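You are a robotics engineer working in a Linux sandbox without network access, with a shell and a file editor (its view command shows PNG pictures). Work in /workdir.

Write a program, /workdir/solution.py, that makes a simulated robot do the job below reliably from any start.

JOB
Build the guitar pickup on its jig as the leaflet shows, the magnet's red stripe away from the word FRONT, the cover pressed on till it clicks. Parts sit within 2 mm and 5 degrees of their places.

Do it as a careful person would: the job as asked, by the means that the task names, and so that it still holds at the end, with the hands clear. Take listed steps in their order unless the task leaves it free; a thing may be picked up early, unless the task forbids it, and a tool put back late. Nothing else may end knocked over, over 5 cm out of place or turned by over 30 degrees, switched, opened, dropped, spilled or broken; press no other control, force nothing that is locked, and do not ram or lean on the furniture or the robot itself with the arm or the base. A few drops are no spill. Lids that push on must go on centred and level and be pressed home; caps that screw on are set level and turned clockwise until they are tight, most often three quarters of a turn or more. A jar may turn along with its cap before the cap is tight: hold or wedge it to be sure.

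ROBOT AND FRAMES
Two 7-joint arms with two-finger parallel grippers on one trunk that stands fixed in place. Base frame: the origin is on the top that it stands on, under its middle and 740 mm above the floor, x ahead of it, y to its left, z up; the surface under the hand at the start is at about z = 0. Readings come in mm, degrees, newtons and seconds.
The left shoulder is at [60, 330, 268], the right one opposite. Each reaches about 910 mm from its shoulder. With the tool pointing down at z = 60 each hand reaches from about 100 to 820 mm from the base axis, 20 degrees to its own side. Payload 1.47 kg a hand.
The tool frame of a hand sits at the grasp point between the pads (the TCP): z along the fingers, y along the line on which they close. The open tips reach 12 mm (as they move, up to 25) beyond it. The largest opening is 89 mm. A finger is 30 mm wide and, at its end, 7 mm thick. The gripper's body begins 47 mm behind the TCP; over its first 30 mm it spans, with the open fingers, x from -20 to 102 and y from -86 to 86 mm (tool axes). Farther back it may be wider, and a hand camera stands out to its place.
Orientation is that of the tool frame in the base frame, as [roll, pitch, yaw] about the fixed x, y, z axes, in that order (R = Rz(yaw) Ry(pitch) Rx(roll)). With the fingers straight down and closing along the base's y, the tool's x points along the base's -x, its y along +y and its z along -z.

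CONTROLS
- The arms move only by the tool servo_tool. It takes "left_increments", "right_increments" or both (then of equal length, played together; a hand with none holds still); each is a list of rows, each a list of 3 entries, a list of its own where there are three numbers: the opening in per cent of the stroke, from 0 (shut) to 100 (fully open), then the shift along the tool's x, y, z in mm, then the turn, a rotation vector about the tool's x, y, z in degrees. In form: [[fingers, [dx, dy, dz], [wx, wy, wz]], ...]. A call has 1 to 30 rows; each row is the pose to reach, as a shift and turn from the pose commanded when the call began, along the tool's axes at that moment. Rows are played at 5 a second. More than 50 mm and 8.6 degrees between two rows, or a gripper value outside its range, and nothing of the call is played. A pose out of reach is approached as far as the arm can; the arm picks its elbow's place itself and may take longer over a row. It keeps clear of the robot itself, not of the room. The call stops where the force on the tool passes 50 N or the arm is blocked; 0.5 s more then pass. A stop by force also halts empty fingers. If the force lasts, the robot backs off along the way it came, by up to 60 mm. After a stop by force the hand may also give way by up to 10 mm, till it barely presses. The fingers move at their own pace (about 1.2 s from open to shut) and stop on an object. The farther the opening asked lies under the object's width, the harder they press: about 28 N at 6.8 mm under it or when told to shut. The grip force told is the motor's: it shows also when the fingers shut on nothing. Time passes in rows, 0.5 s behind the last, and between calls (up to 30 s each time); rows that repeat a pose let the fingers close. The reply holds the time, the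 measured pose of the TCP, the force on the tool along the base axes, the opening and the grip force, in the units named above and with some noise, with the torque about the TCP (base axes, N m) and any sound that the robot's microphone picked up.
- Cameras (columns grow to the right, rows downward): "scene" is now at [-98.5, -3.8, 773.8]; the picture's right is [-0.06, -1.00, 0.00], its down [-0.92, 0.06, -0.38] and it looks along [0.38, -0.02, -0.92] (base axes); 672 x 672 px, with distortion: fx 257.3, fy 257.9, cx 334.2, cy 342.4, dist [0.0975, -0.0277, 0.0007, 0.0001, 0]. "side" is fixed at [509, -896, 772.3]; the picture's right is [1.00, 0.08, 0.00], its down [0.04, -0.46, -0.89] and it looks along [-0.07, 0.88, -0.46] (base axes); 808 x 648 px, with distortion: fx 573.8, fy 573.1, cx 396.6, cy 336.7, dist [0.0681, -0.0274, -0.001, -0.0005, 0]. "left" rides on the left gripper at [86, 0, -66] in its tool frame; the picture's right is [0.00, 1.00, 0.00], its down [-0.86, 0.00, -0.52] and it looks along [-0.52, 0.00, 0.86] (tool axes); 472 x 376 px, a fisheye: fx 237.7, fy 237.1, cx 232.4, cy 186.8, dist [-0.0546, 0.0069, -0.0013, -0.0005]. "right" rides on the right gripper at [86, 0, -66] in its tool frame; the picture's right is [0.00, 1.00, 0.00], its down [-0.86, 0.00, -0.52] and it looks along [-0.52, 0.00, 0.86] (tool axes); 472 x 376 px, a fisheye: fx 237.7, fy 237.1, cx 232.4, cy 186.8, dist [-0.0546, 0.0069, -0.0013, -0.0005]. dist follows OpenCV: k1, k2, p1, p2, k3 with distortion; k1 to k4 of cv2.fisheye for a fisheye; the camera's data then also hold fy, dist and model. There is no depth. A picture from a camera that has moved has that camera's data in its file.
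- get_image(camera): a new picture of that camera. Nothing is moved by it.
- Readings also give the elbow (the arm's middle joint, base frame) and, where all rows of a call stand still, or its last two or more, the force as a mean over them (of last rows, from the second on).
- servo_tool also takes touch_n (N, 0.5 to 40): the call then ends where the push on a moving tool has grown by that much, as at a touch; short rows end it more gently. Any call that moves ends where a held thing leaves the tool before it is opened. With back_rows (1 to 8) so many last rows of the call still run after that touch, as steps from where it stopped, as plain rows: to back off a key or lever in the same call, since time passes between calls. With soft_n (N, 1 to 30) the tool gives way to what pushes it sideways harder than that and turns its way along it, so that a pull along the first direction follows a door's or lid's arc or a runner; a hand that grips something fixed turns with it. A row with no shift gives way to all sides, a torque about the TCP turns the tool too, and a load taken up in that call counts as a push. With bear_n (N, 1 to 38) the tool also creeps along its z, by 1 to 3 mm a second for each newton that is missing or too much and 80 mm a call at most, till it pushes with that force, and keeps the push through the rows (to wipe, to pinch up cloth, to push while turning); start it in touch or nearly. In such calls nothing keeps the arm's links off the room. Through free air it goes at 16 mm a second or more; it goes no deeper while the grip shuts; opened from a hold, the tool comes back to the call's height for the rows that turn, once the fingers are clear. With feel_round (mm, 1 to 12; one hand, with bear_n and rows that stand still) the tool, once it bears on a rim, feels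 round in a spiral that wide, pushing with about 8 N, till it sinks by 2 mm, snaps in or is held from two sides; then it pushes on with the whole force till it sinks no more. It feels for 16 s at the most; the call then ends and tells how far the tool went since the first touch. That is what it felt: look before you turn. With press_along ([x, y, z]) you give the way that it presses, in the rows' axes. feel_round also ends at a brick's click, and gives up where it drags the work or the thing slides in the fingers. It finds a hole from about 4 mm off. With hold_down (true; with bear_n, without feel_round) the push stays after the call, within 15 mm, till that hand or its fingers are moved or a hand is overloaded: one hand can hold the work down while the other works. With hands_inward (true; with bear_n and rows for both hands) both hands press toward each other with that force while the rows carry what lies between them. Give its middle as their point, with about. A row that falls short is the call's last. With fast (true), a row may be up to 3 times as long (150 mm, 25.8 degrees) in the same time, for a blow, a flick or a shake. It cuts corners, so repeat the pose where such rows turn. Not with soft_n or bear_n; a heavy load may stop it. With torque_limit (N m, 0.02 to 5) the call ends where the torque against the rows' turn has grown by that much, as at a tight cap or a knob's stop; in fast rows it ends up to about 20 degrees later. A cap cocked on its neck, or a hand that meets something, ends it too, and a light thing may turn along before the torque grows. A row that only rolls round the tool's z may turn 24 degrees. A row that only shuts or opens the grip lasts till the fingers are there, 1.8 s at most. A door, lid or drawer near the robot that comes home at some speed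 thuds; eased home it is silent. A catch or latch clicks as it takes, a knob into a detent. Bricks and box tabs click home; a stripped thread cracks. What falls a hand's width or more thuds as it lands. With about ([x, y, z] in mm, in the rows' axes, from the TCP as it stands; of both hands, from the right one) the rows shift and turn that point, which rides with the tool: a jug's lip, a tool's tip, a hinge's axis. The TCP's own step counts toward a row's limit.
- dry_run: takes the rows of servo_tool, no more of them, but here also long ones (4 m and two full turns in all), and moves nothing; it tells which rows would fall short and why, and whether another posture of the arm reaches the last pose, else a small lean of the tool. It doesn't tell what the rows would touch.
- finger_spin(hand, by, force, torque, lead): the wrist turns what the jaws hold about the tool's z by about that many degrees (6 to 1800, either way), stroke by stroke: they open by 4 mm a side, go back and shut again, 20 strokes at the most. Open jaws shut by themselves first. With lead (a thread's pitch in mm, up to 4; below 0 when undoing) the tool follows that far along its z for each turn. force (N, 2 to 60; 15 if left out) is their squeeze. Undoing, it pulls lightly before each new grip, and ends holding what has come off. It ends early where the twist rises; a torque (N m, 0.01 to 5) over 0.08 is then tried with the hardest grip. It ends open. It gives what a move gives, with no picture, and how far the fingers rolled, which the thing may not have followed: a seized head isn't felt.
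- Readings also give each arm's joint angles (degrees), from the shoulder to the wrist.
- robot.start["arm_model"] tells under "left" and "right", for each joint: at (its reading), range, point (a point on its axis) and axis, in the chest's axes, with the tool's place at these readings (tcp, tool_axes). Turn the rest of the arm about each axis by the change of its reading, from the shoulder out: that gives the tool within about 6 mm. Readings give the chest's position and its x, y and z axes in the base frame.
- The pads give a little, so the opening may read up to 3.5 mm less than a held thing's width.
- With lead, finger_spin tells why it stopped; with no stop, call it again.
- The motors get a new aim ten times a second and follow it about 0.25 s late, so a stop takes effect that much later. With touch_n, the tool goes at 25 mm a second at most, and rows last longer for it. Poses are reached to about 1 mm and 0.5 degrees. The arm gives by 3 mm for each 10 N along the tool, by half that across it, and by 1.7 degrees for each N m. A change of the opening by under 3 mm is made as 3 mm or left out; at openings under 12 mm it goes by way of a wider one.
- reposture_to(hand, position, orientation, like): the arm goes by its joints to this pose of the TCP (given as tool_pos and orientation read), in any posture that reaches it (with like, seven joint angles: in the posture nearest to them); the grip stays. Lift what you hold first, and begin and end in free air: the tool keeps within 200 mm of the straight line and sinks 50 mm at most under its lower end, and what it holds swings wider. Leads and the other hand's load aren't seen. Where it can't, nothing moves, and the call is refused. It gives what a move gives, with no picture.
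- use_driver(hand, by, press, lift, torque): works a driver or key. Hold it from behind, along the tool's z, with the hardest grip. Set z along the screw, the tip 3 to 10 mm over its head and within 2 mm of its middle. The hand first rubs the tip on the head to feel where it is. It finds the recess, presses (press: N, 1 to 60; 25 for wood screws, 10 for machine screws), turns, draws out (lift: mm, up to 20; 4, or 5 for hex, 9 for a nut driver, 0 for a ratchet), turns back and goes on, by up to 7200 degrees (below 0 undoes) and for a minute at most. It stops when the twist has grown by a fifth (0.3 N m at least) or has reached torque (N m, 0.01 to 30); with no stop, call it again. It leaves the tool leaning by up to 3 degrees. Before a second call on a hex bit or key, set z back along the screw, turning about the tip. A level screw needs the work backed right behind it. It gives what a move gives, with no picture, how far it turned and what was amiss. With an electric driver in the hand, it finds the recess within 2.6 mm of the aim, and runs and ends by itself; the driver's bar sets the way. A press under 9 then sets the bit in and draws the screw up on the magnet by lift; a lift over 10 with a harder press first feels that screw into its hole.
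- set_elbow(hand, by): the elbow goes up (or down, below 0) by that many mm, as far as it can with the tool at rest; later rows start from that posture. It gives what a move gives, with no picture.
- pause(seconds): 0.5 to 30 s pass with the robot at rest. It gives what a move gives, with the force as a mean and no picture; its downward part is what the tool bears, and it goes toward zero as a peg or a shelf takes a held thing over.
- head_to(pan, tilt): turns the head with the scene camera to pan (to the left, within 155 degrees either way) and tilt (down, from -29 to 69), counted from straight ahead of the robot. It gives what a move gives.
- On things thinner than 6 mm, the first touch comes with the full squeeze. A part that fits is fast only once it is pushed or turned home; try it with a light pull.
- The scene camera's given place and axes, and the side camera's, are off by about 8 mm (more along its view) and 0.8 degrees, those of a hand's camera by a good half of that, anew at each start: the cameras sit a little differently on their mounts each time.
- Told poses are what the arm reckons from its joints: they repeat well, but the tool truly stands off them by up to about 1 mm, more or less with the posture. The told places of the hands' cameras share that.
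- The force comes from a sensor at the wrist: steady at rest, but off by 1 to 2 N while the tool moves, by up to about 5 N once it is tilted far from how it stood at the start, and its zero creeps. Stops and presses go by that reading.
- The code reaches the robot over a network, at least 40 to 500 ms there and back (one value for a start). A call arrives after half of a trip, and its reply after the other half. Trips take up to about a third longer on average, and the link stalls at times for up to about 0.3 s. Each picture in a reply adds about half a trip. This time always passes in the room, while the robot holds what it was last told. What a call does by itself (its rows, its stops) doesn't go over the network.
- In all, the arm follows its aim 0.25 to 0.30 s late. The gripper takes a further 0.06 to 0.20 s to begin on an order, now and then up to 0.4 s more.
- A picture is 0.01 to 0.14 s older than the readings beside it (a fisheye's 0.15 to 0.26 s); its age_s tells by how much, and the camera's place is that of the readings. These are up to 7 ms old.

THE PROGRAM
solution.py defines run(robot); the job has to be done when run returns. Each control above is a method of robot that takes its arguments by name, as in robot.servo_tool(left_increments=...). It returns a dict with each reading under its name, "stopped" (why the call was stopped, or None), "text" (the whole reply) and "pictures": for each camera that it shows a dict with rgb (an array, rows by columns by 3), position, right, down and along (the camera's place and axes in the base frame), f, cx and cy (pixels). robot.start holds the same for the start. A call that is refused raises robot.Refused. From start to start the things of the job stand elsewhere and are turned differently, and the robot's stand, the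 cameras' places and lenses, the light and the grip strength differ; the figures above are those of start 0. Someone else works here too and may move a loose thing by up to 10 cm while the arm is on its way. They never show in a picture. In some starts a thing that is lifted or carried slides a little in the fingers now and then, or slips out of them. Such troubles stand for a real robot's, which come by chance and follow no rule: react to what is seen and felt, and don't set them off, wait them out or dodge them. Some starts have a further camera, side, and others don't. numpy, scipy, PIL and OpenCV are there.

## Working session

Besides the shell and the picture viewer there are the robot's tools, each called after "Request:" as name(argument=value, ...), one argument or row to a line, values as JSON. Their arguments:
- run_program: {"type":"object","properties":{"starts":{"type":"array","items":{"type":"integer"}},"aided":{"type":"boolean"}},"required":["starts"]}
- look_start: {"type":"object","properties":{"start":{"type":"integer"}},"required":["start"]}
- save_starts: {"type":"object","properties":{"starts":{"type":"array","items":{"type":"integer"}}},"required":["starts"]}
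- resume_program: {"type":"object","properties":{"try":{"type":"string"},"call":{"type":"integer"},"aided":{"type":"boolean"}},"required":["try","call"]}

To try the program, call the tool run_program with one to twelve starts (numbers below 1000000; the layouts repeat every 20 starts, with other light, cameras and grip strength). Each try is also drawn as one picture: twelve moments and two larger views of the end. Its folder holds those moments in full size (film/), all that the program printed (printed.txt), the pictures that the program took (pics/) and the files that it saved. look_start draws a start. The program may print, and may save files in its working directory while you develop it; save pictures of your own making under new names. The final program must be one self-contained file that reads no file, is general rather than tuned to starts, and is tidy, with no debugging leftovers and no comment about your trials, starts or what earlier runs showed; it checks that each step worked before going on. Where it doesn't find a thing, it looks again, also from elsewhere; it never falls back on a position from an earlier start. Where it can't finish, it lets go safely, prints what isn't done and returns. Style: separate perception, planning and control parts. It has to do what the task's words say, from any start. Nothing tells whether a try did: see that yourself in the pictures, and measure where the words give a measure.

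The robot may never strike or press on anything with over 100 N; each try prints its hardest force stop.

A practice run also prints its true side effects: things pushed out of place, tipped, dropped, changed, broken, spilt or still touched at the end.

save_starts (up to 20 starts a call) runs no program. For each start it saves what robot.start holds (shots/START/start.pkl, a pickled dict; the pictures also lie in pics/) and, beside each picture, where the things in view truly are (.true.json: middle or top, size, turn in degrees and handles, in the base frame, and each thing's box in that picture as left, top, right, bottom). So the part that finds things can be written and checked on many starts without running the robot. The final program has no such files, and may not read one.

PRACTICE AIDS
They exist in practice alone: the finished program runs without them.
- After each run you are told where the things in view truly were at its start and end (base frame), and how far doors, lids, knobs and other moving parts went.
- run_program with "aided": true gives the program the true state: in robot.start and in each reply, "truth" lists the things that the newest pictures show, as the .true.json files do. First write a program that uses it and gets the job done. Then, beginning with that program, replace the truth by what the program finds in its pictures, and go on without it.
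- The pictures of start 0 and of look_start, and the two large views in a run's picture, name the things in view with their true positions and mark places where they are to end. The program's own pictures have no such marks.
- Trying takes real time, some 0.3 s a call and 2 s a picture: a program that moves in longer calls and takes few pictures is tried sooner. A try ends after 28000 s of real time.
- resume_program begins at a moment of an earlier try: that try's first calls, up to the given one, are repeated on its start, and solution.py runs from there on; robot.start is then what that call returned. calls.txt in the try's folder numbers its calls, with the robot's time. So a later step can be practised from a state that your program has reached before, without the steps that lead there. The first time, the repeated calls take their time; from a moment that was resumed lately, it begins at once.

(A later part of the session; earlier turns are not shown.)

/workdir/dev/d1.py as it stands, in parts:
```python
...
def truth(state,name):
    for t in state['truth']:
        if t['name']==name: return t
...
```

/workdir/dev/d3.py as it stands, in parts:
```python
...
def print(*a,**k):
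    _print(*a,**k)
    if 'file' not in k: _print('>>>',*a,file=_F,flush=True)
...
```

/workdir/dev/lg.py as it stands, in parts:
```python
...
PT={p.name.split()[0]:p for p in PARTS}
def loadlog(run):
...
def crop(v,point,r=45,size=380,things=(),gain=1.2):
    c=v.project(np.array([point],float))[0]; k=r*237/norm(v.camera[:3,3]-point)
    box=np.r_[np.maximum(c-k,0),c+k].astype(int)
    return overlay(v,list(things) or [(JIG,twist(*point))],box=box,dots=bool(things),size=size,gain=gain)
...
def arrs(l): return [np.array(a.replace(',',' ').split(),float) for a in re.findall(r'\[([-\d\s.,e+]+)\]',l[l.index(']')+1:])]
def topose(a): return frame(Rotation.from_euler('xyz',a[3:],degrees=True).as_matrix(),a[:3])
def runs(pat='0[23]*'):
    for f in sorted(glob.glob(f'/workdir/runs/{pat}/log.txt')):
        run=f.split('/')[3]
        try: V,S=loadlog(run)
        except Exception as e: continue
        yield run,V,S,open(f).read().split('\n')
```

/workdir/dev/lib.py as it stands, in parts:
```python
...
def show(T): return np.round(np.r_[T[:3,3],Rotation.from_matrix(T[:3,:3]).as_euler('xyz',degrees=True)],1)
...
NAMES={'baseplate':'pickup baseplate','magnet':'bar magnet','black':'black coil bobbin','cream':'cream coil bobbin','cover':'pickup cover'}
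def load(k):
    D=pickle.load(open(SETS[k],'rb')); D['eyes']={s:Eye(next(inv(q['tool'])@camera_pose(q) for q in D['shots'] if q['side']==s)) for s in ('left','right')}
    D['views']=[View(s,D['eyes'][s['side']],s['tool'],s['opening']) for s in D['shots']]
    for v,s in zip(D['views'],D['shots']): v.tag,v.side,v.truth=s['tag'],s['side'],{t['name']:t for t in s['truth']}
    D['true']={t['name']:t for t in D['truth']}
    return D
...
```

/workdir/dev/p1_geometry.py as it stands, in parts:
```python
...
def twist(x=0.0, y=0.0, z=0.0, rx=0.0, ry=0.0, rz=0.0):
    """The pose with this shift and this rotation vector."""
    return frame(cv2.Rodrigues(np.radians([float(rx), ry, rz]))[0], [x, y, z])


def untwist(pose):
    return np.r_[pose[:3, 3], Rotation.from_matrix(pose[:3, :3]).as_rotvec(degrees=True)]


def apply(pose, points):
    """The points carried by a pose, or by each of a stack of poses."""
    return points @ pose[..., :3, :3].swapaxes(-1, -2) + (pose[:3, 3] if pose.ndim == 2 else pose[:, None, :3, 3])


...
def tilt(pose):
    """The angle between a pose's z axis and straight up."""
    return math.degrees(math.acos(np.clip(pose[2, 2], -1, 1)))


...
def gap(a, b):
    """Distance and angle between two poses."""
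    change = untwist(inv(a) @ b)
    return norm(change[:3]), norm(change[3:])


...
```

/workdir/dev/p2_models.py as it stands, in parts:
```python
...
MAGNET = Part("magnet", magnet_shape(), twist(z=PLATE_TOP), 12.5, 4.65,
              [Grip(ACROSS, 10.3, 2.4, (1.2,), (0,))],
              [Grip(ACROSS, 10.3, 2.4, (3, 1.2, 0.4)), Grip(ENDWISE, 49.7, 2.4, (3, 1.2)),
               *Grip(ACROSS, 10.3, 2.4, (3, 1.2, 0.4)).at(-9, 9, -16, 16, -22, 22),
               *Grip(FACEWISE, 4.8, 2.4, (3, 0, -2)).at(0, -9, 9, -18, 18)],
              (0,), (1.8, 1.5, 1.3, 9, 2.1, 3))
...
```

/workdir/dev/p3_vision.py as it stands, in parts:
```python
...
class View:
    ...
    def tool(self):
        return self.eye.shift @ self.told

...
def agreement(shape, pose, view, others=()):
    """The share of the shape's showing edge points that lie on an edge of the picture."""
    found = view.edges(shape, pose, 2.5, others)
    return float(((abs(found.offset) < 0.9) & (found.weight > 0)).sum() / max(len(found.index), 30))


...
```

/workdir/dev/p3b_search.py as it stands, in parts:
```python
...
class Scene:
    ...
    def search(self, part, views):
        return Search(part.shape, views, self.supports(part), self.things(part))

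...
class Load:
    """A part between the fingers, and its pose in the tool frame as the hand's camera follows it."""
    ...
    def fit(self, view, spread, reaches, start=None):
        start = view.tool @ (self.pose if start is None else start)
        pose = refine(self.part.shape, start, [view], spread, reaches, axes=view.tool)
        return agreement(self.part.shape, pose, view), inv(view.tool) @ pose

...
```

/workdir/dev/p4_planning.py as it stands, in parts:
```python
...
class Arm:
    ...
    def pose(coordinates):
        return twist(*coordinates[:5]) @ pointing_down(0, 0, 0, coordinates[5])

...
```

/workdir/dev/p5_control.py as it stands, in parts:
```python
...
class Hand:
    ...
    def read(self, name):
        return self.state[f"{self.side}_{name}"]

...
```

Request:
run_program(
  starts=[40,41,42,43,44,45,46,47,48,49],
  aided=true,
)

```text
start 40: the program ran to its end; ended at 627 s after 478 calls; force stops 0; side effects: none; picture: runs/033_start40/film.png
truly, at the start (base frame, mm): pickup baseplate middle [106.0, 44.0, 16.0], turned -9.0 degrees; bar magnet middle [290.0, 180.0, 20.0], turned 90.0 degrees; black coil bobbin middle [393.0, -1.0, 6.0], turned -63.0 degrees; cream coil bobbin middle [122.0, -39.0, 10.0], turned 69.0 degrees; pickup cover middle [259.0, -136.0, 19.0], turned 103.0 degrees; guitar pickup leaflet middle [544.0, -56.0, 133.0], turned -87.0 degrees; pickup jig middle [245.0, 40.0, 22.0], turned -90.0 degrees; pickup work board middle [245.0, 40.0, 9.0], turned -90.0 degrees; blue pedal lead middle [264.0, 503.0, 4.0]; blue patch plug middle [155.0, 482.0, 7.0], turned -90.0 degrees
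truly, at the end (base frame, mm): pickup baseplate middle [245.0, 40.0, 38.0], turned -90.0 degrees; bar magnet middle [245.0, 40.0, 39.0], turned -90.0 degrees; black coil bobbin middle [237.0, 40.0, 47.0], turned 90.0 degrees; cream coil bobbin middle [252.0, 40.0, 47.0], turned -90.0 degrees; pickup cover middle [245.0, 40.0, 45.0], turned 90.0 degrees; yellow pedal lead middle [264.0, -423.0, 4.0]; blue pedal lead middle [264.0, 503.0, 4.0]; green pedal lead middle [264.0, -507.0, 4.0]; yellow patch plug middle [155.0, -402.0, 7.0], turned -90.0 degrees; yellow patch plug middle [155.0, -444.0, 7.0], turned -90.0 degrees; blue patch plug middle [155.0, 482.0, 7.0], turned -90.0 degrees; green patch plug middle [155.0, -486.0, 7.0], turned -90.0 degrees; blue patch plug middle [155.0, 524.0, 7.0], turned -90.0 degrees; red pedal lead middle [264.0, 587.0, 4.0]; green patch plug middle [155.0, -528.0, 7.0], turned -90.0 degrees; red patch plug middle [155.0, 566.0, 7.0], turned -90.0 degrees
truly, parts that move: drum pad set volume knob turns from 0 (shut) to 270 (open) degrees: 0 at the start, 0 to 0 on the way, 0 at the end
Trying again: the magnet does not go in.
The pickup is built, and its cover has clicked.

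start 41: the program ran to its end; ended at 522 s after 297 calls; force stops 0; side effects: none; picture: runs/033_start41/film.png
truly, at the start (base frame, mm): pickup baseplate middle [192.0, 174.0, 16.0], turned 98.0 degrees; bar magnet middle [340.0, 130.0, 20.0], turned 90.0 degrees; black coil bobbin middle [403.0, -154.0, 15.0], turned -109.0 degrees; cream coil bobbin middle [200.0, -123.0, 15.0], turned 101.0 degrees; pickup cover middle [311.0, -155.0, 19.0], turned 93.0 degrees; guitar pickup leaflet middle [581.0, 59.0, 133.0], turned -85.0 degrees; pickup jig middle [295.0, -10.0, 22.0], turned -90.0 degrees; pickup work board middle [295.0, -10.0, 9.0], turned -90.0 degrees; yellow pedal lead middle [314.0, -473.0, 4.0]; blue pedal lead middle [314.0, 453.0, 4.0]; yellow patch plug middle [205.0, -452.0, 7.0], turned -90.0 degrees; drum pad set volume knob middle [811.0, -270.0, 84.0], turned to 0.0 degrees (shut 0.0, open 270.0); blue patch plug middle [205.0, 432.0, 7.0], turned -90.0 degrees
truly, at the end (base frame, mm): pickup baseplate middle [295.0, -10.0, 38.0], turned 90.0 degrees; bar magnet middle [295.0, -9.0, 39.0], turned -90.0 degrees; black coil bobbin middle [287.0, -10.0, 47.0], turned -89.0 degrees; cream coil bobbin middle [303.0, -10.0, 47.0], turned 90.0 degrees; pickup cover middle [295.0, -10.0, 45.0], turned 91.0 degrees; blue pedal lead middle [314.0, 453.0, 4.0]; yellow pedal lead middle [314.0, -473.0, 4.0]; blue patch plug middle [205.0, 432.0, 7.0], turned -90.0 degrees; yellow patch plug middle [205.0, -452.0, 7.0], turned -90.0 degrees; blue patch plug middle [205.0, 474.0, 7.0], turned -90.0 degrees; yellow patch plug middle [205.0, -494.0, 7.0], turned -90.0 degrees; red pedal lead middle [314.0, 537.0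, 4.0]; red patch plug middle [205.0, 516.0, 7.0], turned -90.0 degrees; green patch plug middle [205.0, -536.0, 7.0], turned -90.0 degrees; green pedal lead middle [314.0, -557.0, 4.0]; red patch plug middle [205.0, 558.0, 7.0], turned -90.0 degrees
truly, parts that move: drum pad set volume knob turns from 0 (shut) to 270 (open) degrees: 0 at the start, 0 to 0 on the way, 0 at the end
The pickup is built, and its cover has clicked.

start 42: the program ran to its end; ended at 576 s after 516 calls; force stops 0; side effects: none; picture: runs/033_start42/film.png
truly, at the start (base frame, mm): pickup baseplate middle [113.0, 228.0, 11.0], turned -84.0 degrees; bar magnet middle [290.0, 180.0, 20.0], turned 90.0 degrees; black coil bobbin middle [404.0, 150.0, 6.0], turned 42.0 degrees; cream coil bobbin middle [156.0, -131.0, 15.0], turned 21.0 degrees; pickup cover middle [243.0, -132.0, 19.0], turned -56.0 degrees; guitar pickup leaflet middle [548.0, 63.0, 133.0], turned -89.0 degrees; pickup jig middle [245.0, 40.0, 22.0], turned -90.0 degrees; pickup work board middle [245.0, 40.0, 9.0], turned -90.0 degrees; blue pedal lead middle [264.0, 503.0, 4.0]; blue patch plug middle [155.0, 482.0, 7.0], turned -90.0 degrees
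truly, at the end (base frame, mm): pickup baseplate middle [245.0, 40.0, 38.0], turned -90.0 degrees; bar magnet middle [245.0, 40.0, 39.0], turned -90.0 degrees; black coil bobbin middle [237.0, 40.0, 47.0], turned 91.0 degrees; cream coil bobbin middle [253.0, 40.0, 47.0], turned 91.0 degrees; pickup cover middle [245.0, 40.0, 45.0], turned -90.0 degrees; yellow pedal lead middle [264.0, -423.0, 4.0]; green pedal lead middle [264.0, -507.0, 4.0]; blue pedal lead middle [264.0, 503.0, 4.0]; yellow patch plug middle [155.0, -402.0, 7.0], turned -90.0 degrees; yellow patch plug middle [155.0, -444.0, 7.0], turned -90.0 degrees; green patch plug middle [155.0, -486.0, 7.0], turned -90.0 degrees; blue patch plug middle [155.0, 482.0, 7.0], turned -90.0 degrees; blue patch plug middle [155.0, 524.0, 7.0], turned -90.0 degrees; green patch plug middle [155.0, -528.0, 7.0], turned -90.0 degrees; red pedal lead middle [264.0, 587.0, 4.0]; red patch plug middle [155.0, 566.0, 7.0], turned -90.0 degrees
Trying again: the baseplate did not come up.
The pickup is built, and its cover has clicked.

start 43: the program ran to its end; ended at 452 s after 295 calls; force stops 0; side effects: none; picture: runs/033_start43/film.png
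truly, at the start (base frame, mm): pickup baseplate middle [189.0, 96.0, 16.0], turned -2.0 degrees; bar magnet middle [340.0, 230.0, 20.0], turned 90.0 degrees; black coil bobbin middle [378.0, 230.0, 15.0], turned 110.0 degrees; cream coil bobbin middle [259.0, -127.0, 12.0], turned 23.0 degrees; pickup cover middle [297.0, -28.0, 19.0], turned 45.0 degrees; guitar pickup leaflet middle [576.0, 51.0, 133.0], turned -81.0 degrees; pickup jig middle [295.0, 90.0, 22.0], turned -90.0 degrees; pickup work board middle [295.0, 90.0, 9.0], turned -90.0 degrees; drum pad set volume knob middle [811.0, -170.0, 84.0], turned to 0.0 degrees (shut 0.0, open 270.0); yellow pedal lead middle [314.0, -373.0, 4.0]; blue pedal lead middle [314.0, 553.0, 4.0]; blue patch plug middle [205.0, 532.0, 7.0], turned -90.0 degrees; yellow patch plug middle [205.0, -352.0, 7.0], turned -90.0 degrees
truly, at the end (base frame, mm): pickup baseplate middle [295.0, 90.0, 38.0], turned -90.0 degrees; bar magnet middle [295.0, 90.0, 39.0], turned -90.0 degrees; black coil bobbin middle [287.0, 90.0, 47.0], turned 90.0 degrees; cream coil bobbin middle [303.0, 90.0, 47.0], turned -90.0 degrees; pickup cover middle [295.0, 90.0, 45.0], turned -90.0 degrees; green pedal lead middle [314.0, -457.0, 4.0]; yellow pedal lead middle [314.0, -373.0, 4.0]; green patch plug middle [205.0, -436.0, 7.0], turned -90.0 degrees; yellow patch plug middle [205.0, -394.0, 7.0], turned -90.0 degrees; green patch plug middle [205.0, -478.0, 7.0], turned -90.0 degrees; yellow patch plug middle [205.0, -352.0, 7.0], turned -90.0 degrees; blue patch plug middle [205.0, 532.0, 7.0], turned -90.0 degrees; blue pedal lead middle [314.0, 553.0, 4.0]; blue patch plug middle [205.0, 574.0, 7.0], turned -90.0 degrees; red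 patch plug middle [205.0, 616.0, 7.0], turned -90.0 degrees; red pedal lead middle [314.0, 637.0, 4.0]
truly, parts that move: drum pad set volume knob turns from 0 (shut) to 270 (open) degrees: 0 at the start, 0 to 0 on the way, 0 at the end
The pickup is built, and its cover has clicked.

start 44: the program ran to its end; ended at 526 s after 365 calls; force stops 0; side effects: none; picture: runs/033_start44/film.png
truly, at the start (base frame, mm): pickup baseplate middle [206.0, 66.0, 20.0], turned -121.0 degrees; bar magnet middle [340.0, 130.0, 20.0], turned 90.0 degrees; black coil bobbin middle [456.0, -22.0, 6.0], turned 4.0 degrees; cream coil bobbin middle [208.0, -78.0, 15.0], turned -134.0 degrees; pickup cover middle [293.0, -150.0, 19.0], turned -90.0 degrees; guitar pickup leaflet middle [610.0, -11.0, 133.0], turned -92.0 degrees; pickup jig middle [295.0, -10.0, 22.0], turned -90.0 degrees; pickup work board middle [295.0, -10.0, 9.0], turned -90.0 degrees; blue pedal lead middle [314.0, 453.0, 4.0]; yellow pedal lead middle [314.0, -473.0, 4.0]; drum pad set volume knob middle [811.0, -270.0, 84.0], turned to 0.0 degrees (shut 0.0, open 270.0); blue patch plug middle [205.0, 432.0, 7.0], turned -90.0 degrees; yellow patch plug middle [205.0, -452.0, 7.0], turned -90.0 degrees
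truly, at the end (base frame, mm): pickup baseplate middle [295.0, -10.0, 38.0], turned -90.0 degrees; bar magnet middle [295.0, -10.0, 39.0], turned -90.0 degrees; black coil bobbin middle [287.0, -10.0, 47.0], turned 90.0 degrees; cream coil bobbin middle [303.0, -10.0, 47.0], turned -89.0 degrees; pickup cover middle [295.0, -10.0, 45.0], turned -89.0 degrees; blue pedal lead middle [314.0, 453.0, 4.0]; yellow pedal lead middle [314.0, -473.0, 4.0]; blue patch plug middle [205.0, 432.0, 7.0], turned -90.0 degrees; yellow patch plug middle [205.0, -452.0, 7.0], turned -90.0 degrees; blue patch plug middle [205.0, 474.0, 7.0], turned -90.0 degrees; yellow patch plug middle [205.0, -494.0, 7.0], turned -90.0 degrees; red pedal lead middle [314.0, 537.0, 4.0]; red patch plug middle [205.0, 516.0, 7.0], turned -90.0 degrees; green patch plug middle [205.0, -536.0, 7.0], turned -90.0 degrees; green pedal lead middle [314.0, -557.0, 4.0]; red patch plug middle [205.0, 558.0, 7.0], turned -90.0 degrees
truly, parts that move: drum pad set volume knob turns from 0 (shut) to 270 (open) degrees: 0 at the start, 0 to 0 on the way, 0 at the end
Trying again: the cream bobbin has been moved.
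The pickup is built, and its cover has clicked.

start 45: the program ran to its end; ended at 448 s after 308 calls; force stops 0; side effects: none; picture: runs/033_start45/film.png
truly, at the start (base frame, mm): pickup baseplate middle [232.0, 161.0, 20.0], turned -127.0 degrees; bar magnet middle [340.0, 130.0, 20.0], turned 90.0 degrees; black coil bobbin middle [433.0, -100.0, 6.0], turned -63.0 degrees; cream coil bobbin middle [158.0, 103.0, 6.0], turned -64.0 degrees; pickup cover middle [312.0, -210.0, 19.0], turned 146.0 degrees; guitar pickup leaflet middle [592.0, -20.0, 133.0], turned -94.0 degrees; pickup jig middle [295.0, -10.0, 22.0], turned -90.0 degrees; pickup work board middle [295.0, -10.0, 9.0], turned -90.0 degrees; blue pedal lead middle [314.0, 453.0, 4.0]; yellow pedal lead middle [314.0, -473.0, 4.0]; blue patch plug middle [205.0, 432.0, 7.0], turned -90.0 degrees; red pedal lead middle [314.0, 537.0, 4.0]; yellow patch plug middle [205.0, -452.0, 7.0], turned -90.0 degrees; blue patch plug middle [205.0, 474.0, 7.0], turned -90.0 degrees; yellow patch plug middle [205.0, -494.0, 7.0], turned -90.0 degrees; red patch plug middle [205.0, 516.0, 7.0], turned -90.0 degrees
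truly, at the end (base frame, mm): pickup baseplate middle [295.0, -11.0, 38.0], turned -90.0 degrees; bar magnet middle [294.0, -11.0, 39.0], turned -90.0 degrees; black coil bobbin middle [287.0, -11.0, 47.0], turned 90.0 degrees; cream coil bobbin middle [303.0, -11.0, 47.0], turned 90.0 degrees; pickup cover middle [295.0, -11.0, 45.0], turned 91.0 degrees; blue pedal lead middle [314.0, 453.0, 4.0]; yellow pedal lead middle [314.0, -473.0, 4.0]; yellow patch plug middle [205.0, -452.0, 7.0], turned -90.0 degrees; blue patch plug middle [205.0, 432.0, 7.0], turned -90.0 degrees; blue patch plug middle [205.0, 474.0, 7.0], turned -90.0 degrees; yellow patch plug middle [205.0, -494.0, 7.0], turned -90.0 degrees; red pedal lead middle [314.0, 537.0, 4.0]; red patch plug middle [205.0, 516.0, 7.0], turned -90.0 degrees; green patch plug middle [205.0, -536.0, 7.0], turned -90.0 degrees; green pedal lead middle [314.0, -557.0, 4.0]; red patch plug middle [205.0, 558.0, 7.0], turned -90.0 degrees
truly, parts that move: drum pad set volume knob turns from 0 (shut) to 270 (open) degrees: 0 at the start, 0 to 0 on the way, 0 at the end
The pickup is built, and its cover has clicked.

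start 46: the program ran to its end; ended at 470 s after 340 calls; force stops 0; side effects: none; picture: runs/033_start46/film.png
truly, at the start (base frame, mm): pickup baseplate middle [257.0, 217.0, 20.0], turned 145.0 degrees; bar magnet middle [340.0, 180.0, 20.0], turned 90.0 degrees; black coil bobbin middle [445.0, 166.0, 6.0], turned 53.0 degrees; cream coil bobbin middle [170.0, -75.0, 11.0], turned -147.0 degrees; pickup cover middle [281.0, -130.0, 19.0], turned -29.0 degrees; guitar pickup leaflet middle [607.0, -14.0, 133.0], turned -88.0 degrees; pickup jig middle [295.0, 40.0, 22.0], turned -90.0 degrees; pickup work board middle [295.0, 40.0, 9.0], turned -90.0 degrees; blue pedal lead middle [314.0, 503.0, 4.0]; drum pad set volume knob middle [811.0, -220.0, 84.0], turned to 0.0 degrees (shut 0.0, open 270.0); blue patch plug middle [205.0, 482.0, 7.0], turned -90.0 degrees
truly, at the end (base frame, mm): pickup baseplate middle [295.0, 40.0, 38.0], turned 90.0 degrees; bar magnet middle [295.0, 39.0, 39.0], turned -89.0 degrees; black coil bobbin middle [287.0, 40.0, 47.0], turned 90.0 degrees; cream coil bobbin middle [303.0, 39.0, 47.0], turned -90.0 degrees; pickup cover middle [295.0, 40.0, 45.0], turned -89.0 degrees; yellow pedal lead middle [314.0, -423.0, 4.0]; yellow patch plug middle [205.0, -402.0, 7.0], turned -90.0 degrees; yellow patch plug middle [205.0, -444.0, 7.0], turned -90.0 degrees; blue pedal lead middle [314.0, 503.0, 4.0]; green pedal lead middle [314.0, -507.0, 4.0]; blue patch plug middle [205.0, 482.0, 7.0], turned -90.0 degrees; green patch plug middle [205.0, -486.0, 7.0], turned -90.0 degrees; blue patch plug middle [205.0, 524.0, 7.0], turned -90.0 degrees; green patch plug middle [205.0, -528.0, 7.0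], turned -90.0 degrees; red patch plug middle [205.0, 566.0, 7.0], turned -90.0 degrees; red pedal lead middle [314.0, 587.0, 4.0]
truly, parts that move: drum pad set volume knob turns from 0 (shut) to 270 (open) degrees: 0 at the start, 0 to 0 on the way, 0 at the end
The pickup is built, and its cover has clicked.

start 47: the program ran to its end; ended at 478 s after 300 calls; force stops 0; side effects: none; picture: runs/033_start47/film.png
truly, at the start (base frame, mm): pickup baseplate middle [209.0, 136.0, 20.0], turned 104.0 degrees; bar magnet middle [340.0, 130.0, 20.0], turned 90.0 degrees; black coil bobbin middle [387.0, -185.0, 15.0], turned -89.0 degrees; cream coil bobbin middle [189.0, -51.0, 15.0], turned -92.0 degrees; pickup cover middle [293.0, -150.0, 19.0], turned -90.0 degrees; guitar pickup leaflet middle [563.0, -102.0, 133.0], turned -100.0 degrees; pickup jig middle [295.0, -10.0, 22.0], turned -90.0 degrees; pickup work board middle [295.0, -10.0, 9.0], turned -90.0 degrees; yellow pedal lead middle [314.0, -473.0, 4.0]; yellow patch plug middle [205.0, -452.0, 7.0], turned -90.0 degrees; yellow patch plug middle [205.0, -494.0, 7.0], turned -90.0 degrees; green pedal lead middle [314.0, -557.0, 4.0]
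truly, at the end (base frame, mm): pickup baseplate middle [295.0, -10.0, 38.0], turned 90.0 degrees; bar magnet middle [294.0, -10.0, 39.0], turned -90.0 degrees; black coil bobbin middle [286.0, -10.0, 47.0], turned -90.0 degrees; cream coil bobbin middle [303.0, -9.0, 47.0], turned 90.0 degrees; pickup cover middle [295.0, -10.0, 45.0], turned -90.0 degrees; blue pedal lead middle [314.0, 453.0, 4.0]; yellow pedal lead middle [314.0, -473.0, 4.0]; blue patch plug middle [205.0, 432.0, 7.0], turned -90.0 degrees; yellow patch plug middle [205.0, -452.0, 7.0], turned -90.0 degrees; blue patch plug middle [205.0, 474.0, 7.0], turned -90.0 degrees; yellow patch plug middle [205.0, -494.0, 7.0], turned -90.0 degrees; red pedal lead middle [314.0, 537.0, 4.0]; red patch plug middle [205.0, 516.0, 7.0], turned -90.0 degrees; green patch plug middle [205.0, -536.0, 7.0], turned -90.0 degrees; green pedal lead middle [314.0, -557.0, 4.0]; red patch plug middle [205.0, 558.0, 7.0], turned -90.0 degrees
The pickup is built, and its cover has clicked.

start 48: the program ran to its end; ended at 443 s after 331 calls; force stops 0; side effects: none; picture: runs/033_start48/film.png
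truly, at the start (base frame, mm): pickup baseplate middle [181.0, -17.0, 16.0], turned -3.0 degrees; bar magnet middle [340.0, 130.0, 20.0], turned 90.0 degrees; black coil bobbin middle [445.0, 88.0, 6.0], turned -130.0 degrees; cream coil bobbin middle [166.0, -97.0, 7.0], turned 81.0 degrees; pickup cover middle [293.0, -150.0, 19.0], turned -90.0 degrees; guitar pickup leaflet middle [608.0, 5.0, 133.0], turned -89.0 degrees; pickup jig middle [295.0, -10.0, 22.0], turned -90.0 degrees; pickup work board middle [295.0, -10.0, 9.0], turned -90.0 degrees; yellow pedal lead middle [314.0, -473.0, 4.0]; yellow patch plug middle [205.0, -452.0, 7.0], turned -90.0 degrees; drum pad set volume knob middle [811.0, -270.0, 84.0], turned to 0.0 degrees (shut 0.0, open 270.0)
truly, at the end (base frame, mm): pickup baseplate middle [295.0, -10.0, 38.0], turned -90.0 degrees; bar magnet middle [295.0, -10.0, 39.0], turned -90.0 degrees; black coil bobbin middle [287.0, -10.0, 47.0], turned -90.0 degrees; cream coil bobbin middle [303.0, -10.0, 47.0], turned 90.0 degrees; pickup cover middle [295.0, -10.0, 45.0], turned -91.0 degrees; blue pedal lead middle [314.0, 453.0, 4.0]; yellow pedal lead middle [314.0, -473.0, 4.0]; yellow patch plug middle [205.0, -452.0, 7.0], turned -90.0 degrees; blue patch plug middle [205.0, 432.0, 7.0], turned -90.0 degrees; blue patch plug middle [205.0, 474.0, 7.0], turned -90.0 degrees; yellow patch plug middle [205.0, -494.0, 7.0], turned -90.0 degrees; red pedal lead middle [314.0, 537.0, 4.0]; red patch plug middle [205.0, 516.0, 7.0], turned -90.0 degrees; green patch plug middle [205.0, -536.0, 7.0], turned -90.0 degrees; green pedal lead middle [314.0, -557.0, 4.0]; red patch plug middle [205.0, 558.0, 7.0], turned -90.0 degrees
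truly, parts that move: drum pad set volume knob turns from 0 (shut) to 270 (open) degrees: 0 at the start, 0 to 0 on the way, 0 at the end; teal box left lid wing turns from 90 (shut) to 0 (open) degrees: 0 at the start, 0 to 0 on the way, 0 at the end
The pickup is built, and its cover has clicked.

start 49: the program ran to its end; ended at 490 s after 326 calls; force stops 0; side effects: none; picture: runs/033_start49/film.png
truly, at the start (base frame, mm): pickup baseplate middle [156.0, 56.0, 16.0], turned -129.0 degrees; bar magnet middle [340.0, 230.0, 20.0], turned 90.0 degrees; black coil bobbin middle [438.0, 0.0, 6.0], turned -96.0 degrees; cream coil bobbin middle [313.0, -136.0, 6.0], turned 24.0 degrees; pickup cover middle [283.0, -37.0, 19.0], turned 16.0 degrees; guitar pickup leaflet middle [586.0, 68.0, 133.0], turned -93.0 degrees; pickup jig middle [295.0, 90.0, 22.0], turned -90.0 degrees; pickup work board middle [295.0, 90.0, 9.0], turned -90.0 degrees; yellow pedal lead middle [314.0, -373.0, 4.0]; yellow patch plug middle [205.0, -352.0, 7.0], turned -90.0 degrees
truly, at the end (base frame, mm): pickup baseplate middle [295.0, 90.0, 38.0], turned 90.0 degrees; bar magnet middle [295.0, 90.0, 39.0], turned -90.0 degrees; black coil bobbin middle [287.0, 90.0, 47.0], turned 90.0 degrees; cream coil bobbin middle [303.0, 90.0, 47.0], turned 90.0 degrees; pickup cover middle [295.0, 90.0, 45.0], turned -90.0 degrees; green pedal lead middle [314.0, -457.0, 4.0]; yellow pedal lead middle [314.0, -373.0, 4.0]; green patch plug middle [205.0, -436.0, 7.0], turned -90.0 degrees; yellow patch plug middle [205.0, -394.0, 7.0], turned -90.0 degrees; green patch plug middle [205.0, -478.0, 7.0], turned -90.0 degrees; yellow patch plug middle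 [205.0, -352.0, 7.0], turned -90.0 degrees; blue patch plug middle [205.0, 532.0, 7.0], turned -90.0 degrees; blue pedal lead middle [314.0, 553.0, 4.0]; blue patch plug middle [205.0, 574.0, 7.0], turned -90.0 degrees; red patch plug middle [205.0, 616.0, 7.0], turned -90.0 degrees; red pedal lead middle [314.0, 637.0, 4.0]
truly, parts that move: drum pad set volume knob turns from 0 (shut) to 270 (open) degrees: 0 at the start, 0 to 0 on the way, 0 at the end
The pickup is built, and its cover has clicked.
```

```bash
cd /workdir/dev; python sm.py 033 150 6 | cut -c1-170; grep -n "" ../runs/033_start40/log.txt | sed -n '/MOVE [a-z]* magnet/,/>>>/p' | sed 's/  */ /g' | cut -c1-210 | head -34
```

```text
033_start40 OK l:bas* r:bas l:mag l:mag l:bla l:cre* l:cre l:cov mag [ 0.26 -0.18  1.83] dry 0 bear 1 [478 572s] END t 627.5
    [167 313s] follow True 29 [ -4.6 0.2 29.2 -180. 3.9 -0.1] unbound [ -5. 0.3 29.5 -180. 3.8 -0.2] side [ -4.6 0.3 29.2 -180. 4. -0.2] 0.93 true [244.0,
    [174 317s] lower True [ 0.01 0.14 -11.95 0.33 0.15 0.12] [-1. 0. 3.9] 10.8
    [183 321s] lower True [ -0.34 -0.19 -11.96 -0.09 0.35 -0.05] [-0.3 -0.1 3.9] 10.8
    [192 327s] lower True [ -0.62 -0.22 -11.99 0.11 0.06 -0.12] [-0.9 1.7 5.5] 10.8
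    [201 332s] lower True [ -0.85 0.03 -11.84 0.02 0.06 -0.03] [-0.9 1.4 5.2] 10.8
    [210 337s] lower True [ -0.51 -0.17 -12.11 0.11 0.16 -0.07] [-0.8 0.3 4. ] 10.8
033_start41 OK r:bas r:mag r:bla r:cre r:cov mag [ 0.22 -0.08  0.65] dry 0 bear 1 [297 435s] END t 522.1
033_start42 OK l:bas* l:bas* r:bas l:mag l:bla l:cre l:cov mag [ 0.18 -0.48  0.38] dry 138 bear 1 [516 533s] END t 575.9
    [152 215s] play left stopped stopped in row 9 (left hand): the held thing left the tool; the commanded pose is now the measured one heard None [ 115.6
    >>> Trying again: the baseplate did not come up.
    [420 464s] lower True [ 0.14 0.53 -10.43 -0.11 0.07 -0.41] [-0.3 1.1 6.1] 57.6
    [428 469s] lower True [ 0.04 0.31 -10.63 -0.31 0.17 -0.29] [1.5 0.6 2.4] 57.6
    [472 509s] follow True 56 [ -0.5 0.3 36.6 -179.9 -0.3 -0. ] unbound [ -0.3 0.3 36.4 -179.9 -0.3 -0. ] side [ -0.5 0.3 36.6 -179.9 -0.4 -0.1] 0.9 true 
    [507 528s] play left stopped stopped in row 5 (left hand): the held thing left the tool; the commanded pose is now the measured one heard None [244.1 
033_start43 OK l:bas l:mag l:bla l:cre l:cov mag [0.72 0.62 0.25] dry 0 bear 1 [295 433s] END t 451.9
033_start44 OK l:bas l:mag l:bla l:cre l:cre* l:cre l:cov mag [-0.37  0.35 -0.2 ] dry 0 bear 1 [365 565s] END t 525.8
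    [171 330s] lower True [ 0.43 0.49 -9.79 0.11 0.21 -0.15] [0.5 1.3 3.9] 57.6
    [203 391s] confirm cream bobbin False 38 [207.4 -77.5 9. -0. -0. 46.4] 0.03 true [246.0, -165.0, 15.0] y156.0 t0
    >>> Trying again: the cream bobbin has been moved.
    [211 411s] measure cream bobbin False [39, 40] [207.4 -77.5 9. -0. -0. 46.4] [0.03, 0.06] true [246.0, -165.0, 15.0] y156.0 t0
    [211 411s] find cream bobbin [207.41 -77.53 14.3 ]
033_start45 OK r:bas r:mag l:bla l:cre l:cov mag [ 0.29  0.   -0.01] dry 5 bear 1 [308 485s] END t 448.0
033_start46 OK r:bas l:mag l:bla l:cre l:cov mag [ 0.35  0.02 -0.69] dry 0 bear 1 [340 510s] END t 470.2
    [139 274s] lower True [ 0.41 -0.59 -6.97 -0.04 -0.15 0.05] [-2.1 4.4 8.3] 10.8
    [154 294s] measure black bobbin False [28, 29] [ 443.6 165. 12.7 168.8 -0.8 -126.8] [0.36, 0.0] true [463.0, 252.0, 6.0] y58.0 t0
    [154 294s] find black bobbin [442.79 165.54 7.5 ]
    [224 432s] follow True 43 [ -6.2 -0.1 26.6 178.3 0.3 89.6] unbound [ -4.7 0.1 25. 177.1 0.7 89.6] side [ -6.2 0.1 26.6 177.9 0.3 89.9] 0.81 true [303.
    [232 436s] lower True [ 0.65 0.41 -8.4 -0.42 -0.08 0.15] [-0.8 0. 5. ] 57.5
    [242 440s] lower True [ 0.4 0.27 -8.43 -0.01 -0.08 0.08] [-0.2 1.3 3.7] 57.5
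033_start47 OK r:bas r:mag r:bla r:cre r:cov mag [-0.22  0.05 -0.44] dry 1 bear 1 [300 438s] END t 477.4
033_start48 OK l:bas l:mag l:bla l:cre* l:cre l:cov mag [ 0.31  0.35 -0.71] dry 0 bear 1 [331 479s] END t 443.3
    [106 193s] missing ['black bobbin'] 22
    [106 193s] find black bobbin [446.64 86.2 5.74]
033_start49 OK l:bas l:mag l:bla l:cre* l:cre l:cov mag [-0.    0.28 -0.52] dry 0 bear 1 [326 455s] END t 489.7
    [135 231s] lower True [ 0.19 -0.2 -6.7 -0.1 -0.05 0.04] [-1.5 2.7 6.2] 10.9
31:[153 302s] MOVE left magnet fit [ 0. 0. 26.5 180. 0. 0. ] 18.3 cost 14 at [ 289.6 180. 43.4 -180. 0. 90.2] to [244.4 40.3 36.3 0. 0. -90.2]
32:[154 302s] confirm magnet True 27 [289.7 180.4 16.9 0. -0. 90. ] 0.9 true [290.0, 180.0, 20.0] y90.0 t0
33:[159 304s] lower False [-0.4 0. 0.17 -0. -0.1 0.02] [ 0. 0.2 -0.1] 17.6
34:[161 306s] load 28 [ -0. 0.2 26.2 -180. 0.2 -0.1] unbound [ 0.4 0.1 25.8 -179.9 0.7 -0.1] prior [ 0.4 -0. 26.2 180. 0.1 -0. ] 1.0
35:[167 313s] follow True 29 [ -4.6 0.2 29.2 -180. 3.9 -0.1] unbound [ -5. 0.3 29.5 -180. 3.8 -0.2] side [ -4.6 0.3 29.2 -180. 4. -0.2] 0.93 true [244.0, 40.0, 57.0] y-90.0 t0
36:[167 313s] jig [29] [244.4 40.2 9. -0. 0. -89.8]
37:[174 317s] lower True [ 0.01 0.14 -11.95 0.33 0.15 0.12] [-1. 0. 3.9] 10.8
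38:[176 318s] follow True 30 [ -4.6 0.2 29.2 -180. 3.9 -0.1] unbound [ -4.9 0.2 29.5 -180. 3.9 -0.1] side [ -4.6 0.2 29.2 -180. 4. -0.1] 0.92 true [246.0, 35.0, 57.0] y-90.0 t4
39:[176 318s] jig [30] [244.3 40.2 9. -0. 0. -89.8]
40:[183 321s] lower True [ -0.34 -0.19 -11.96 -0.09 0.35 -0.05] [-0.3 -0.1 3.9] 10.8
41:[185 323s] follow True 31 [ -4.6 0.2 29.2 -180. 3.9 -0.1] unbound [ -4.8 0.2 29.4 -179.9 4. -0.1] side [ -4.6 0.2 29.2 -180. 4. -0.1] 0.93 true [245.0, 37.0, 57.0] y-90.0 t4
42:[185 323s] jig [31] [244.3 40. 9. -0. 0. -89.7]
43:[192 327s] lower True [ -0.62 -0.22 -11.99 0.11 0.06 -0.12] [-0.9 1.7 5.5] 10.8
44:[194 329s] follow True 32 [ -4.6 0.2 29.2 -180. 3.9 -0.1] unbound [ -4.9 0.2 29.5 -180. 3.9 -0.1] side [ -4.6 0.2 29.2 -180. 3.9 -0.1] 0.93 true [245.0, 35.0, 57.0] y-90.0 t4
45:[194 329s] jig [32] [244.5 40.1 9. -0. 0. -89.6]
46:[201 332s] lower True [ -0.85 0.03 -11.84 0.02 0.06 -0.03] [-0.9 1.4 5.2] 10.8
47:[203 334s] follow True 33 [ -4.6 0.2 29.2 -180. 3.9 -0.1] unbound [ -4.8 0.2 29.4 -180. 4. -0.1] side [ -4.6 0.2 29.2 -180. 4. -0.1] 0.94 true [244.0, 36.0, 57.0] y-90.0 t4
48:[203 334s] jig [33] [244.4 40.2 9. -0. 0. -89.6]
49:[210 337s] lower True [ -0.51 -0.17 -12.11 0.11 0.16 -0.07] [-0.8 0.3 4. ] 10.8
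50:[212 338s] follow True 34 [ -4.6 0.2 29.2 -180. 3.9 -0.1] unbound [ -5. 0.2 29.6 -179.9 3.8 -0.1] side [ -4.6 0.2 29.2 -180. 4. -0.1] 0.93 true [245.0, 35.0, 56.0] y-90.0 t4
51:[212 338s] jig [34] [244.5 40. 9. -0. 0. -89.7]
52:[219 342s] lower True [ -0.42 0.03 -12.1 0.32 0.16 0.11] [-0.6 0.3 3.2] 10.8
53:[221 343s] follow True 35 [ -4.6 0.2 29.2 -180. 3.9 -0.1] unbound [ -4.9 0.3 29.5 -180. 3.8 -0.1] side [ -4.6 0.2 29.2 -180. 3.9 -0.1] 0.93 true [247.0, 35.0, 57.0] y-90.0 t4
54:[221 343s] jig [35] [244.8 39.9 9. -0. 0. -89.6]
55:[228 346s] lower True [ -0.24 0.11 -12.21 0.33 0.26 0.2 ] [-0.6 -0.5 4.2] 10.8
56:[240 355s] lower True [-0.08 0.5 -3.12 -0.18 0.15 -0.02] [-0.5 0.4 2.3] 10.8
57:[240 355s] release [290.2 180.2 16. -0.2 -0.2 90.3] 10.8 23.1
58:>>> Trying again: the magnet does not go in.
61:[260 384s] MOVE left magnet fit [ 0. 0. 26.5 180. 0. 180. ] 18.3 cost 28 at [ 289.6 185.1 43.4 -180. 0. -89.7] to [244.7 40.2 36.3 -0. 0. -89.6]
62:[261 385s] confirm magnet True 40 [289.8 184.7 16.9 -0. 0. 90.7] 0.92 true [290.0, 185.0, 20.0] y90.0 t0
63:[265 387s] lower False [-0.4 0.87 0.37 0.2 0.2 0.12] [ 0.1 0.2 -0.3] 17.6
64:[267 388s] load 41 [ -0.1 0.1 26.2 -179.8 -0.1 179.5] unbound [ 1.6 0. 24.4 -179.7 -1.9 179.6] prior [ 0. -0.2 26.2 -179.8 0.2 179.9] 0.91
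65:[273 394s] follow True 42 [ -0.1 0.1 26.2 -179.8 -0.1 179.5] unbound [ 2.2 0. 23.8 -179.8 -2.4 179.7] side [ -0. 0.1 26.2 -179.8 -0.3 179.5] 0.95 true [245.0, 40.0, 58.0] y-90.0 t1
66:[273 394s] jig [42] [244.2 40.3 9. -0. 0. -89.7]
```

```bash
cd /workdir/dev; export OMP_NUM_THREADS=1 OPENBLAS_NUM_THREADS=1; cat > t18.py <<'E'
exec(open('/workdir/dev/lg.py').read())
cases=[]
for run,V,S,L in runs('0[23]*'):
    part=None; first_=False
    for l in L:
        m=re.search(r'MOVE \w+ (baseplate|magnet|black|cream|cover)',l)
        if m: part=PT[m.group(1)]
        m=re.search(r' load (\d+) ',l)
        if m: A=arrs(l); lv=int(m.group(1)); p0=topose(A[0]); prior=topose(A[2]); first_=True
        m=re.search(r' follow (True|False) (\d+) ',l)
        if m and first_:
            first_=False; A=arrs(l); i=int(m.group(2)); v=V[i]; p=topose(A[0]); t=v.truth.get(NAMES[part.name.split()[0]])
            if t is None: continue
            cases.append((run,part.name,lv,i,prior,V[lv],v,np.array(t['centre']),t['tilt']))
            if gap(p,p0)[0]>0.01:
                e=[apply(inv(v.tool),apply(v.tool@q,part.shape.middle))-apply(inv(v.tool),np.array(t['centre'])) for q in (p0,p)]
                print(run[1:],part.name[:5],i,m.group(1),'slide',untwist(p@inv(p0))[3:],apply(p,part.shape.middle)-apply(p0,part.shape.middle),'err old',e[0],'new',e[1],'tilt',t['tilt'],round(tilt(v.tool@p0),1),round(tilt(v.tool@p),1))
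print(len(cases))
pickle.dump([(c[0],c[1],c[2],c[3],c[4],c[7],c[8]) for c in cases],open('cases18.pkl','wb'))
E
python t18.py 2>&1 | sed 's/  */ /g' | cut -c1-190
```

```text
24_start21 black 32 True slide [ 0.2 -0.8 -0.9] [ 1.87 -0.28 -0.6 ] err old [-1.79 0.02 0.28] new [ 0.08 -0.26 -0.31] tilt 1 0.2 0.9
25_start32 basep 22 True slide [ 2. 0.4 -0.49] [-0.07 0.05 2.1 ] err old [ 0.01 0.3 -0.79] new [-0.06 0.34 1.31] tilt 3 0.0 2.0
25_start35 black 52 True slide [0.3 0.2 0.6] [ 0.18 0.83 -0.2 ] err old [ 0.56 -1.58 0.09] new [ 0.74 -0.75 -0.11] tilt 1 0.3 0.1
25_start37 basep 22 True slide [ 2.5 -0.01 -0.08] [-0.1 0.04 1.51] err old [ 0.14 0.53 -0.49] new [0.04 0.57 1.02] tilt 3 0.1 2.4
27_start25 basep 18 True slide [ 2.3 -0.09 -0.19] [-0.18 0. 1.91] err old [-1.34 0.17 -0.9 ] new [-1.52 0.17 1.01] tilt 3 0.4 2.5
27_start25 magne 25 True slide [ 0.02 -1.9 0.1 ] [-1.62 0. 2.7 ] err old [ 0.17 0.17 -0.45] new [-1.45 0.17 2.25] tilt 1 0.4 2.1
27_start30 black 38 True slide [ 0.29 -2.6 -0.5 ] [0.44 0.03 1.41] err old [-0.76 0.17 -1. ] new [-0.32 0.2 0.41] tilt 3 0.2 2.7
27_start30 cream 49 True slide [-0.01 -7.3 -0.41] [ 0.57 -0. 1.14] err old [-1.28 0.71 -0.51] new [-0.7 0.71 0.62] tilt 3 0.2 7.1
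27_start36 black 36 True slide [ 0.7 -0.19 0.9 ] [ 0.22 0.77 -0.2 ] err old [-0.04 -1.19 0.1 ] new [ 0.17 -0.42 -0.1 ] tilt 0 0.0 0.7
29_start27 cover 107 True slide [0.2 0.3 0.3] [ 0.15 -0.07 2.3 ] err old [-0.73 -0.14 -1.41] new [-0.58 -0.2 0.89] tilt 0 0.2 0.2
31_start31 cream 83 True slide [-0.52 -5.5 -0.49] [ 0.61 -0.05 -0.18] err old [-0.51 -0.09 0.64] new [ 0.1 -0.14 0.45] tilt 1 0.2 5.3
31_start35 basep 18 True slide [-2.3 -0.09 0.19] [-0.18 -0.1 0.91] err old [-1.27 -0.3 0.49] new [-1.45 -0.4 1.4 ] tilt 3 0.4 2.4
32_start23 black 70 True slide [ 0.5 -0.4 0.7] [-0.66 0.55 0.6 ] err old [ 0.55 -1.22 -0. ] new [-0.11 -0.67 0.6 ] tilt 0 0.2 0.8
32_start32 basep 30 True slide [ 2.4 -0.5 -0.09] [-0.71 -0.08 1.61] err old [0.2 0.82 0.1 ] new [-0.51 0.74 1.71] tilt 3 0.4 2.3
33_start40 magne 29 True slide [ 0.01 3.7 -0. ] [-4.75 0. 3.01] err old [-0.05 0.63 -0.15] new [-4.8 0.63 2.85] tilt 0 0.1 3.7
33_start40 cover 67 True slide [-0.3 0.3 0.3] [ 0.05 -0.05 4.6 ] err old [ 0.21 0.09 -4.9 ] new [ 0.26 0.05 -0.3 ] tilt 0 0.3 0.3
33_start42 cover 56 True slide [ 0.2 0. -0.3] [-0.2 0.03 4.1 ] err old [-0.33 -0.33 -3.9 ] new [-0.53 -0.3 0.2 ] tilt 1 0.1 0.1
33_start46 cream 43 True slide [-0.11 -1.3 -0.09] [-0.98 0.69 0.8 ] err old [-0.84 -0.96 1.14] new [-1.82 -0.27 1.95] tilt 1 0.2 1.1
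221
```

```bash
cd /workdir/dev; export OMP_NUM_THREADS=1 OPENBLAS_NUM_THREADS=1; cat > t19.py <<'E'
exec(open('/workdir/dev/lg.py').read())
C=pickle.load(open('cases18.pkl','rb')); ims=[]
for c in C:
    if (c[0],c[3]) in (('027_start25',25),('033_start40',29)):
        V,S=loadlog(c[0]); a,b=V[c[2]],V[c[3]]
        l=Load(MAGNET,a.tool@c[4],a); print(c[0],show(l.pose),show(l.unbound))
        e,p=l.fit(b,l.SIDEWAYS,(3,2,1.5)); print(' side',round(e,2),show(p),gap(p,l.pose), 'as is',agreement(MAGNET.shape,b.tool@l.pose,b))
        starts = [twist(x, 0, z) @ l.unbound @ twist(0, 0, 0, *l.pose[1, :3] * pitch) for x, z, pitch in itertools.product((-3, 0, 3), (0, 3, 6), (-8, 0, 8))]
        r=sorted((l.fit(b,l.ANY_WAY,(4,3,2,2,1.5),s) for s in starts),key=first,reverse=True)
        for e,p in r[:8]: print('   ',round(e,2),show(p))
        for v in (a,b): ims.append(cv2.resize(crop(v,apply(v.tool@l.pose,MAGNET.shape.middle),32,things=[(MAGNET.shape,v.tool@l.pose)]),(380,380))[...,::-1])
cv2.imwrite('/workdir/v/a.png',np.hstack(ims))
E
python t19.py 2>&1 | sed 's/  */ /g' | cut -c1-190
```

```text
027_start25 [ 0.1 0.1 26.9 -179.8 0.3 0.7] [ 1.9 0.1 25. -179.8 1.9 0.5]
 side 0.95 [ 1.1 0.1 26.9 -179.8 0.4 0.6] (np.float64(0.9654495895414877), np.float64(0.19720627539574703)) as is 0.7341772151898734
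 0.95 [ 0.3 0.1 27.8 -179.8 -0. 0.7]
 0.95 [ 1. 0.1 27. -179.7 0.6 0.6]
 0.95 [ 1.7 0.1 31.3 -179.7 11.1 0.6]
 0.95 [ -0.3 0.1 28.4 -179.8 -0.5 0.7]
 0.95 [ -0. 0.1 28.1 -179.8 -0.3 0.7]
 0.94 [ 0.5 0.1 27.5 -179.8 0.2 0.6]
 0.94 [ 1.4 0.1 26.6 -179.7 0.9 0.6]
 0.91 [ 1.2 0.1 30.1 -179.7 7.4 0.6]
033_start40 [ -0. 0.2 26.2 -180. 0.3 -0.1] [ 0.3 0.1 25.8 -179.9 0.7 -0.1]
 side 0.91 [ 0.8 0.1 26.2 -180. 0.5 -0.2] (np.float64(0.8277451300860393), np.float64(0.3312628070699896)) as is 0.7307692307692307
 0.95 [ -4.2 0.2 28.7 -179.9 4.4 -0.1]
 0.95 [ -3.8 0.2 28.3 -179.9 4.7 -0.1]
 0.94 [ -4.3 0.2 28.8 -179.9 4.3 -0.1]
 0.93 [ -1.1 0.2 28.4 -179.8 -0.7 -0. ]
 0.93 [ -1.5 0.2 28.8 -179.8 -1. -0. ]
 0.93 [ -1.3 0.2 28.6 -179.8 -0.9 -0. ]
 0.93 [ -4.6 0.2 29.2 -179.9 4.1 -0.2]
 0.92 [ -1. 0.2 28.2 -179.8 -0.6 -0. ]
```

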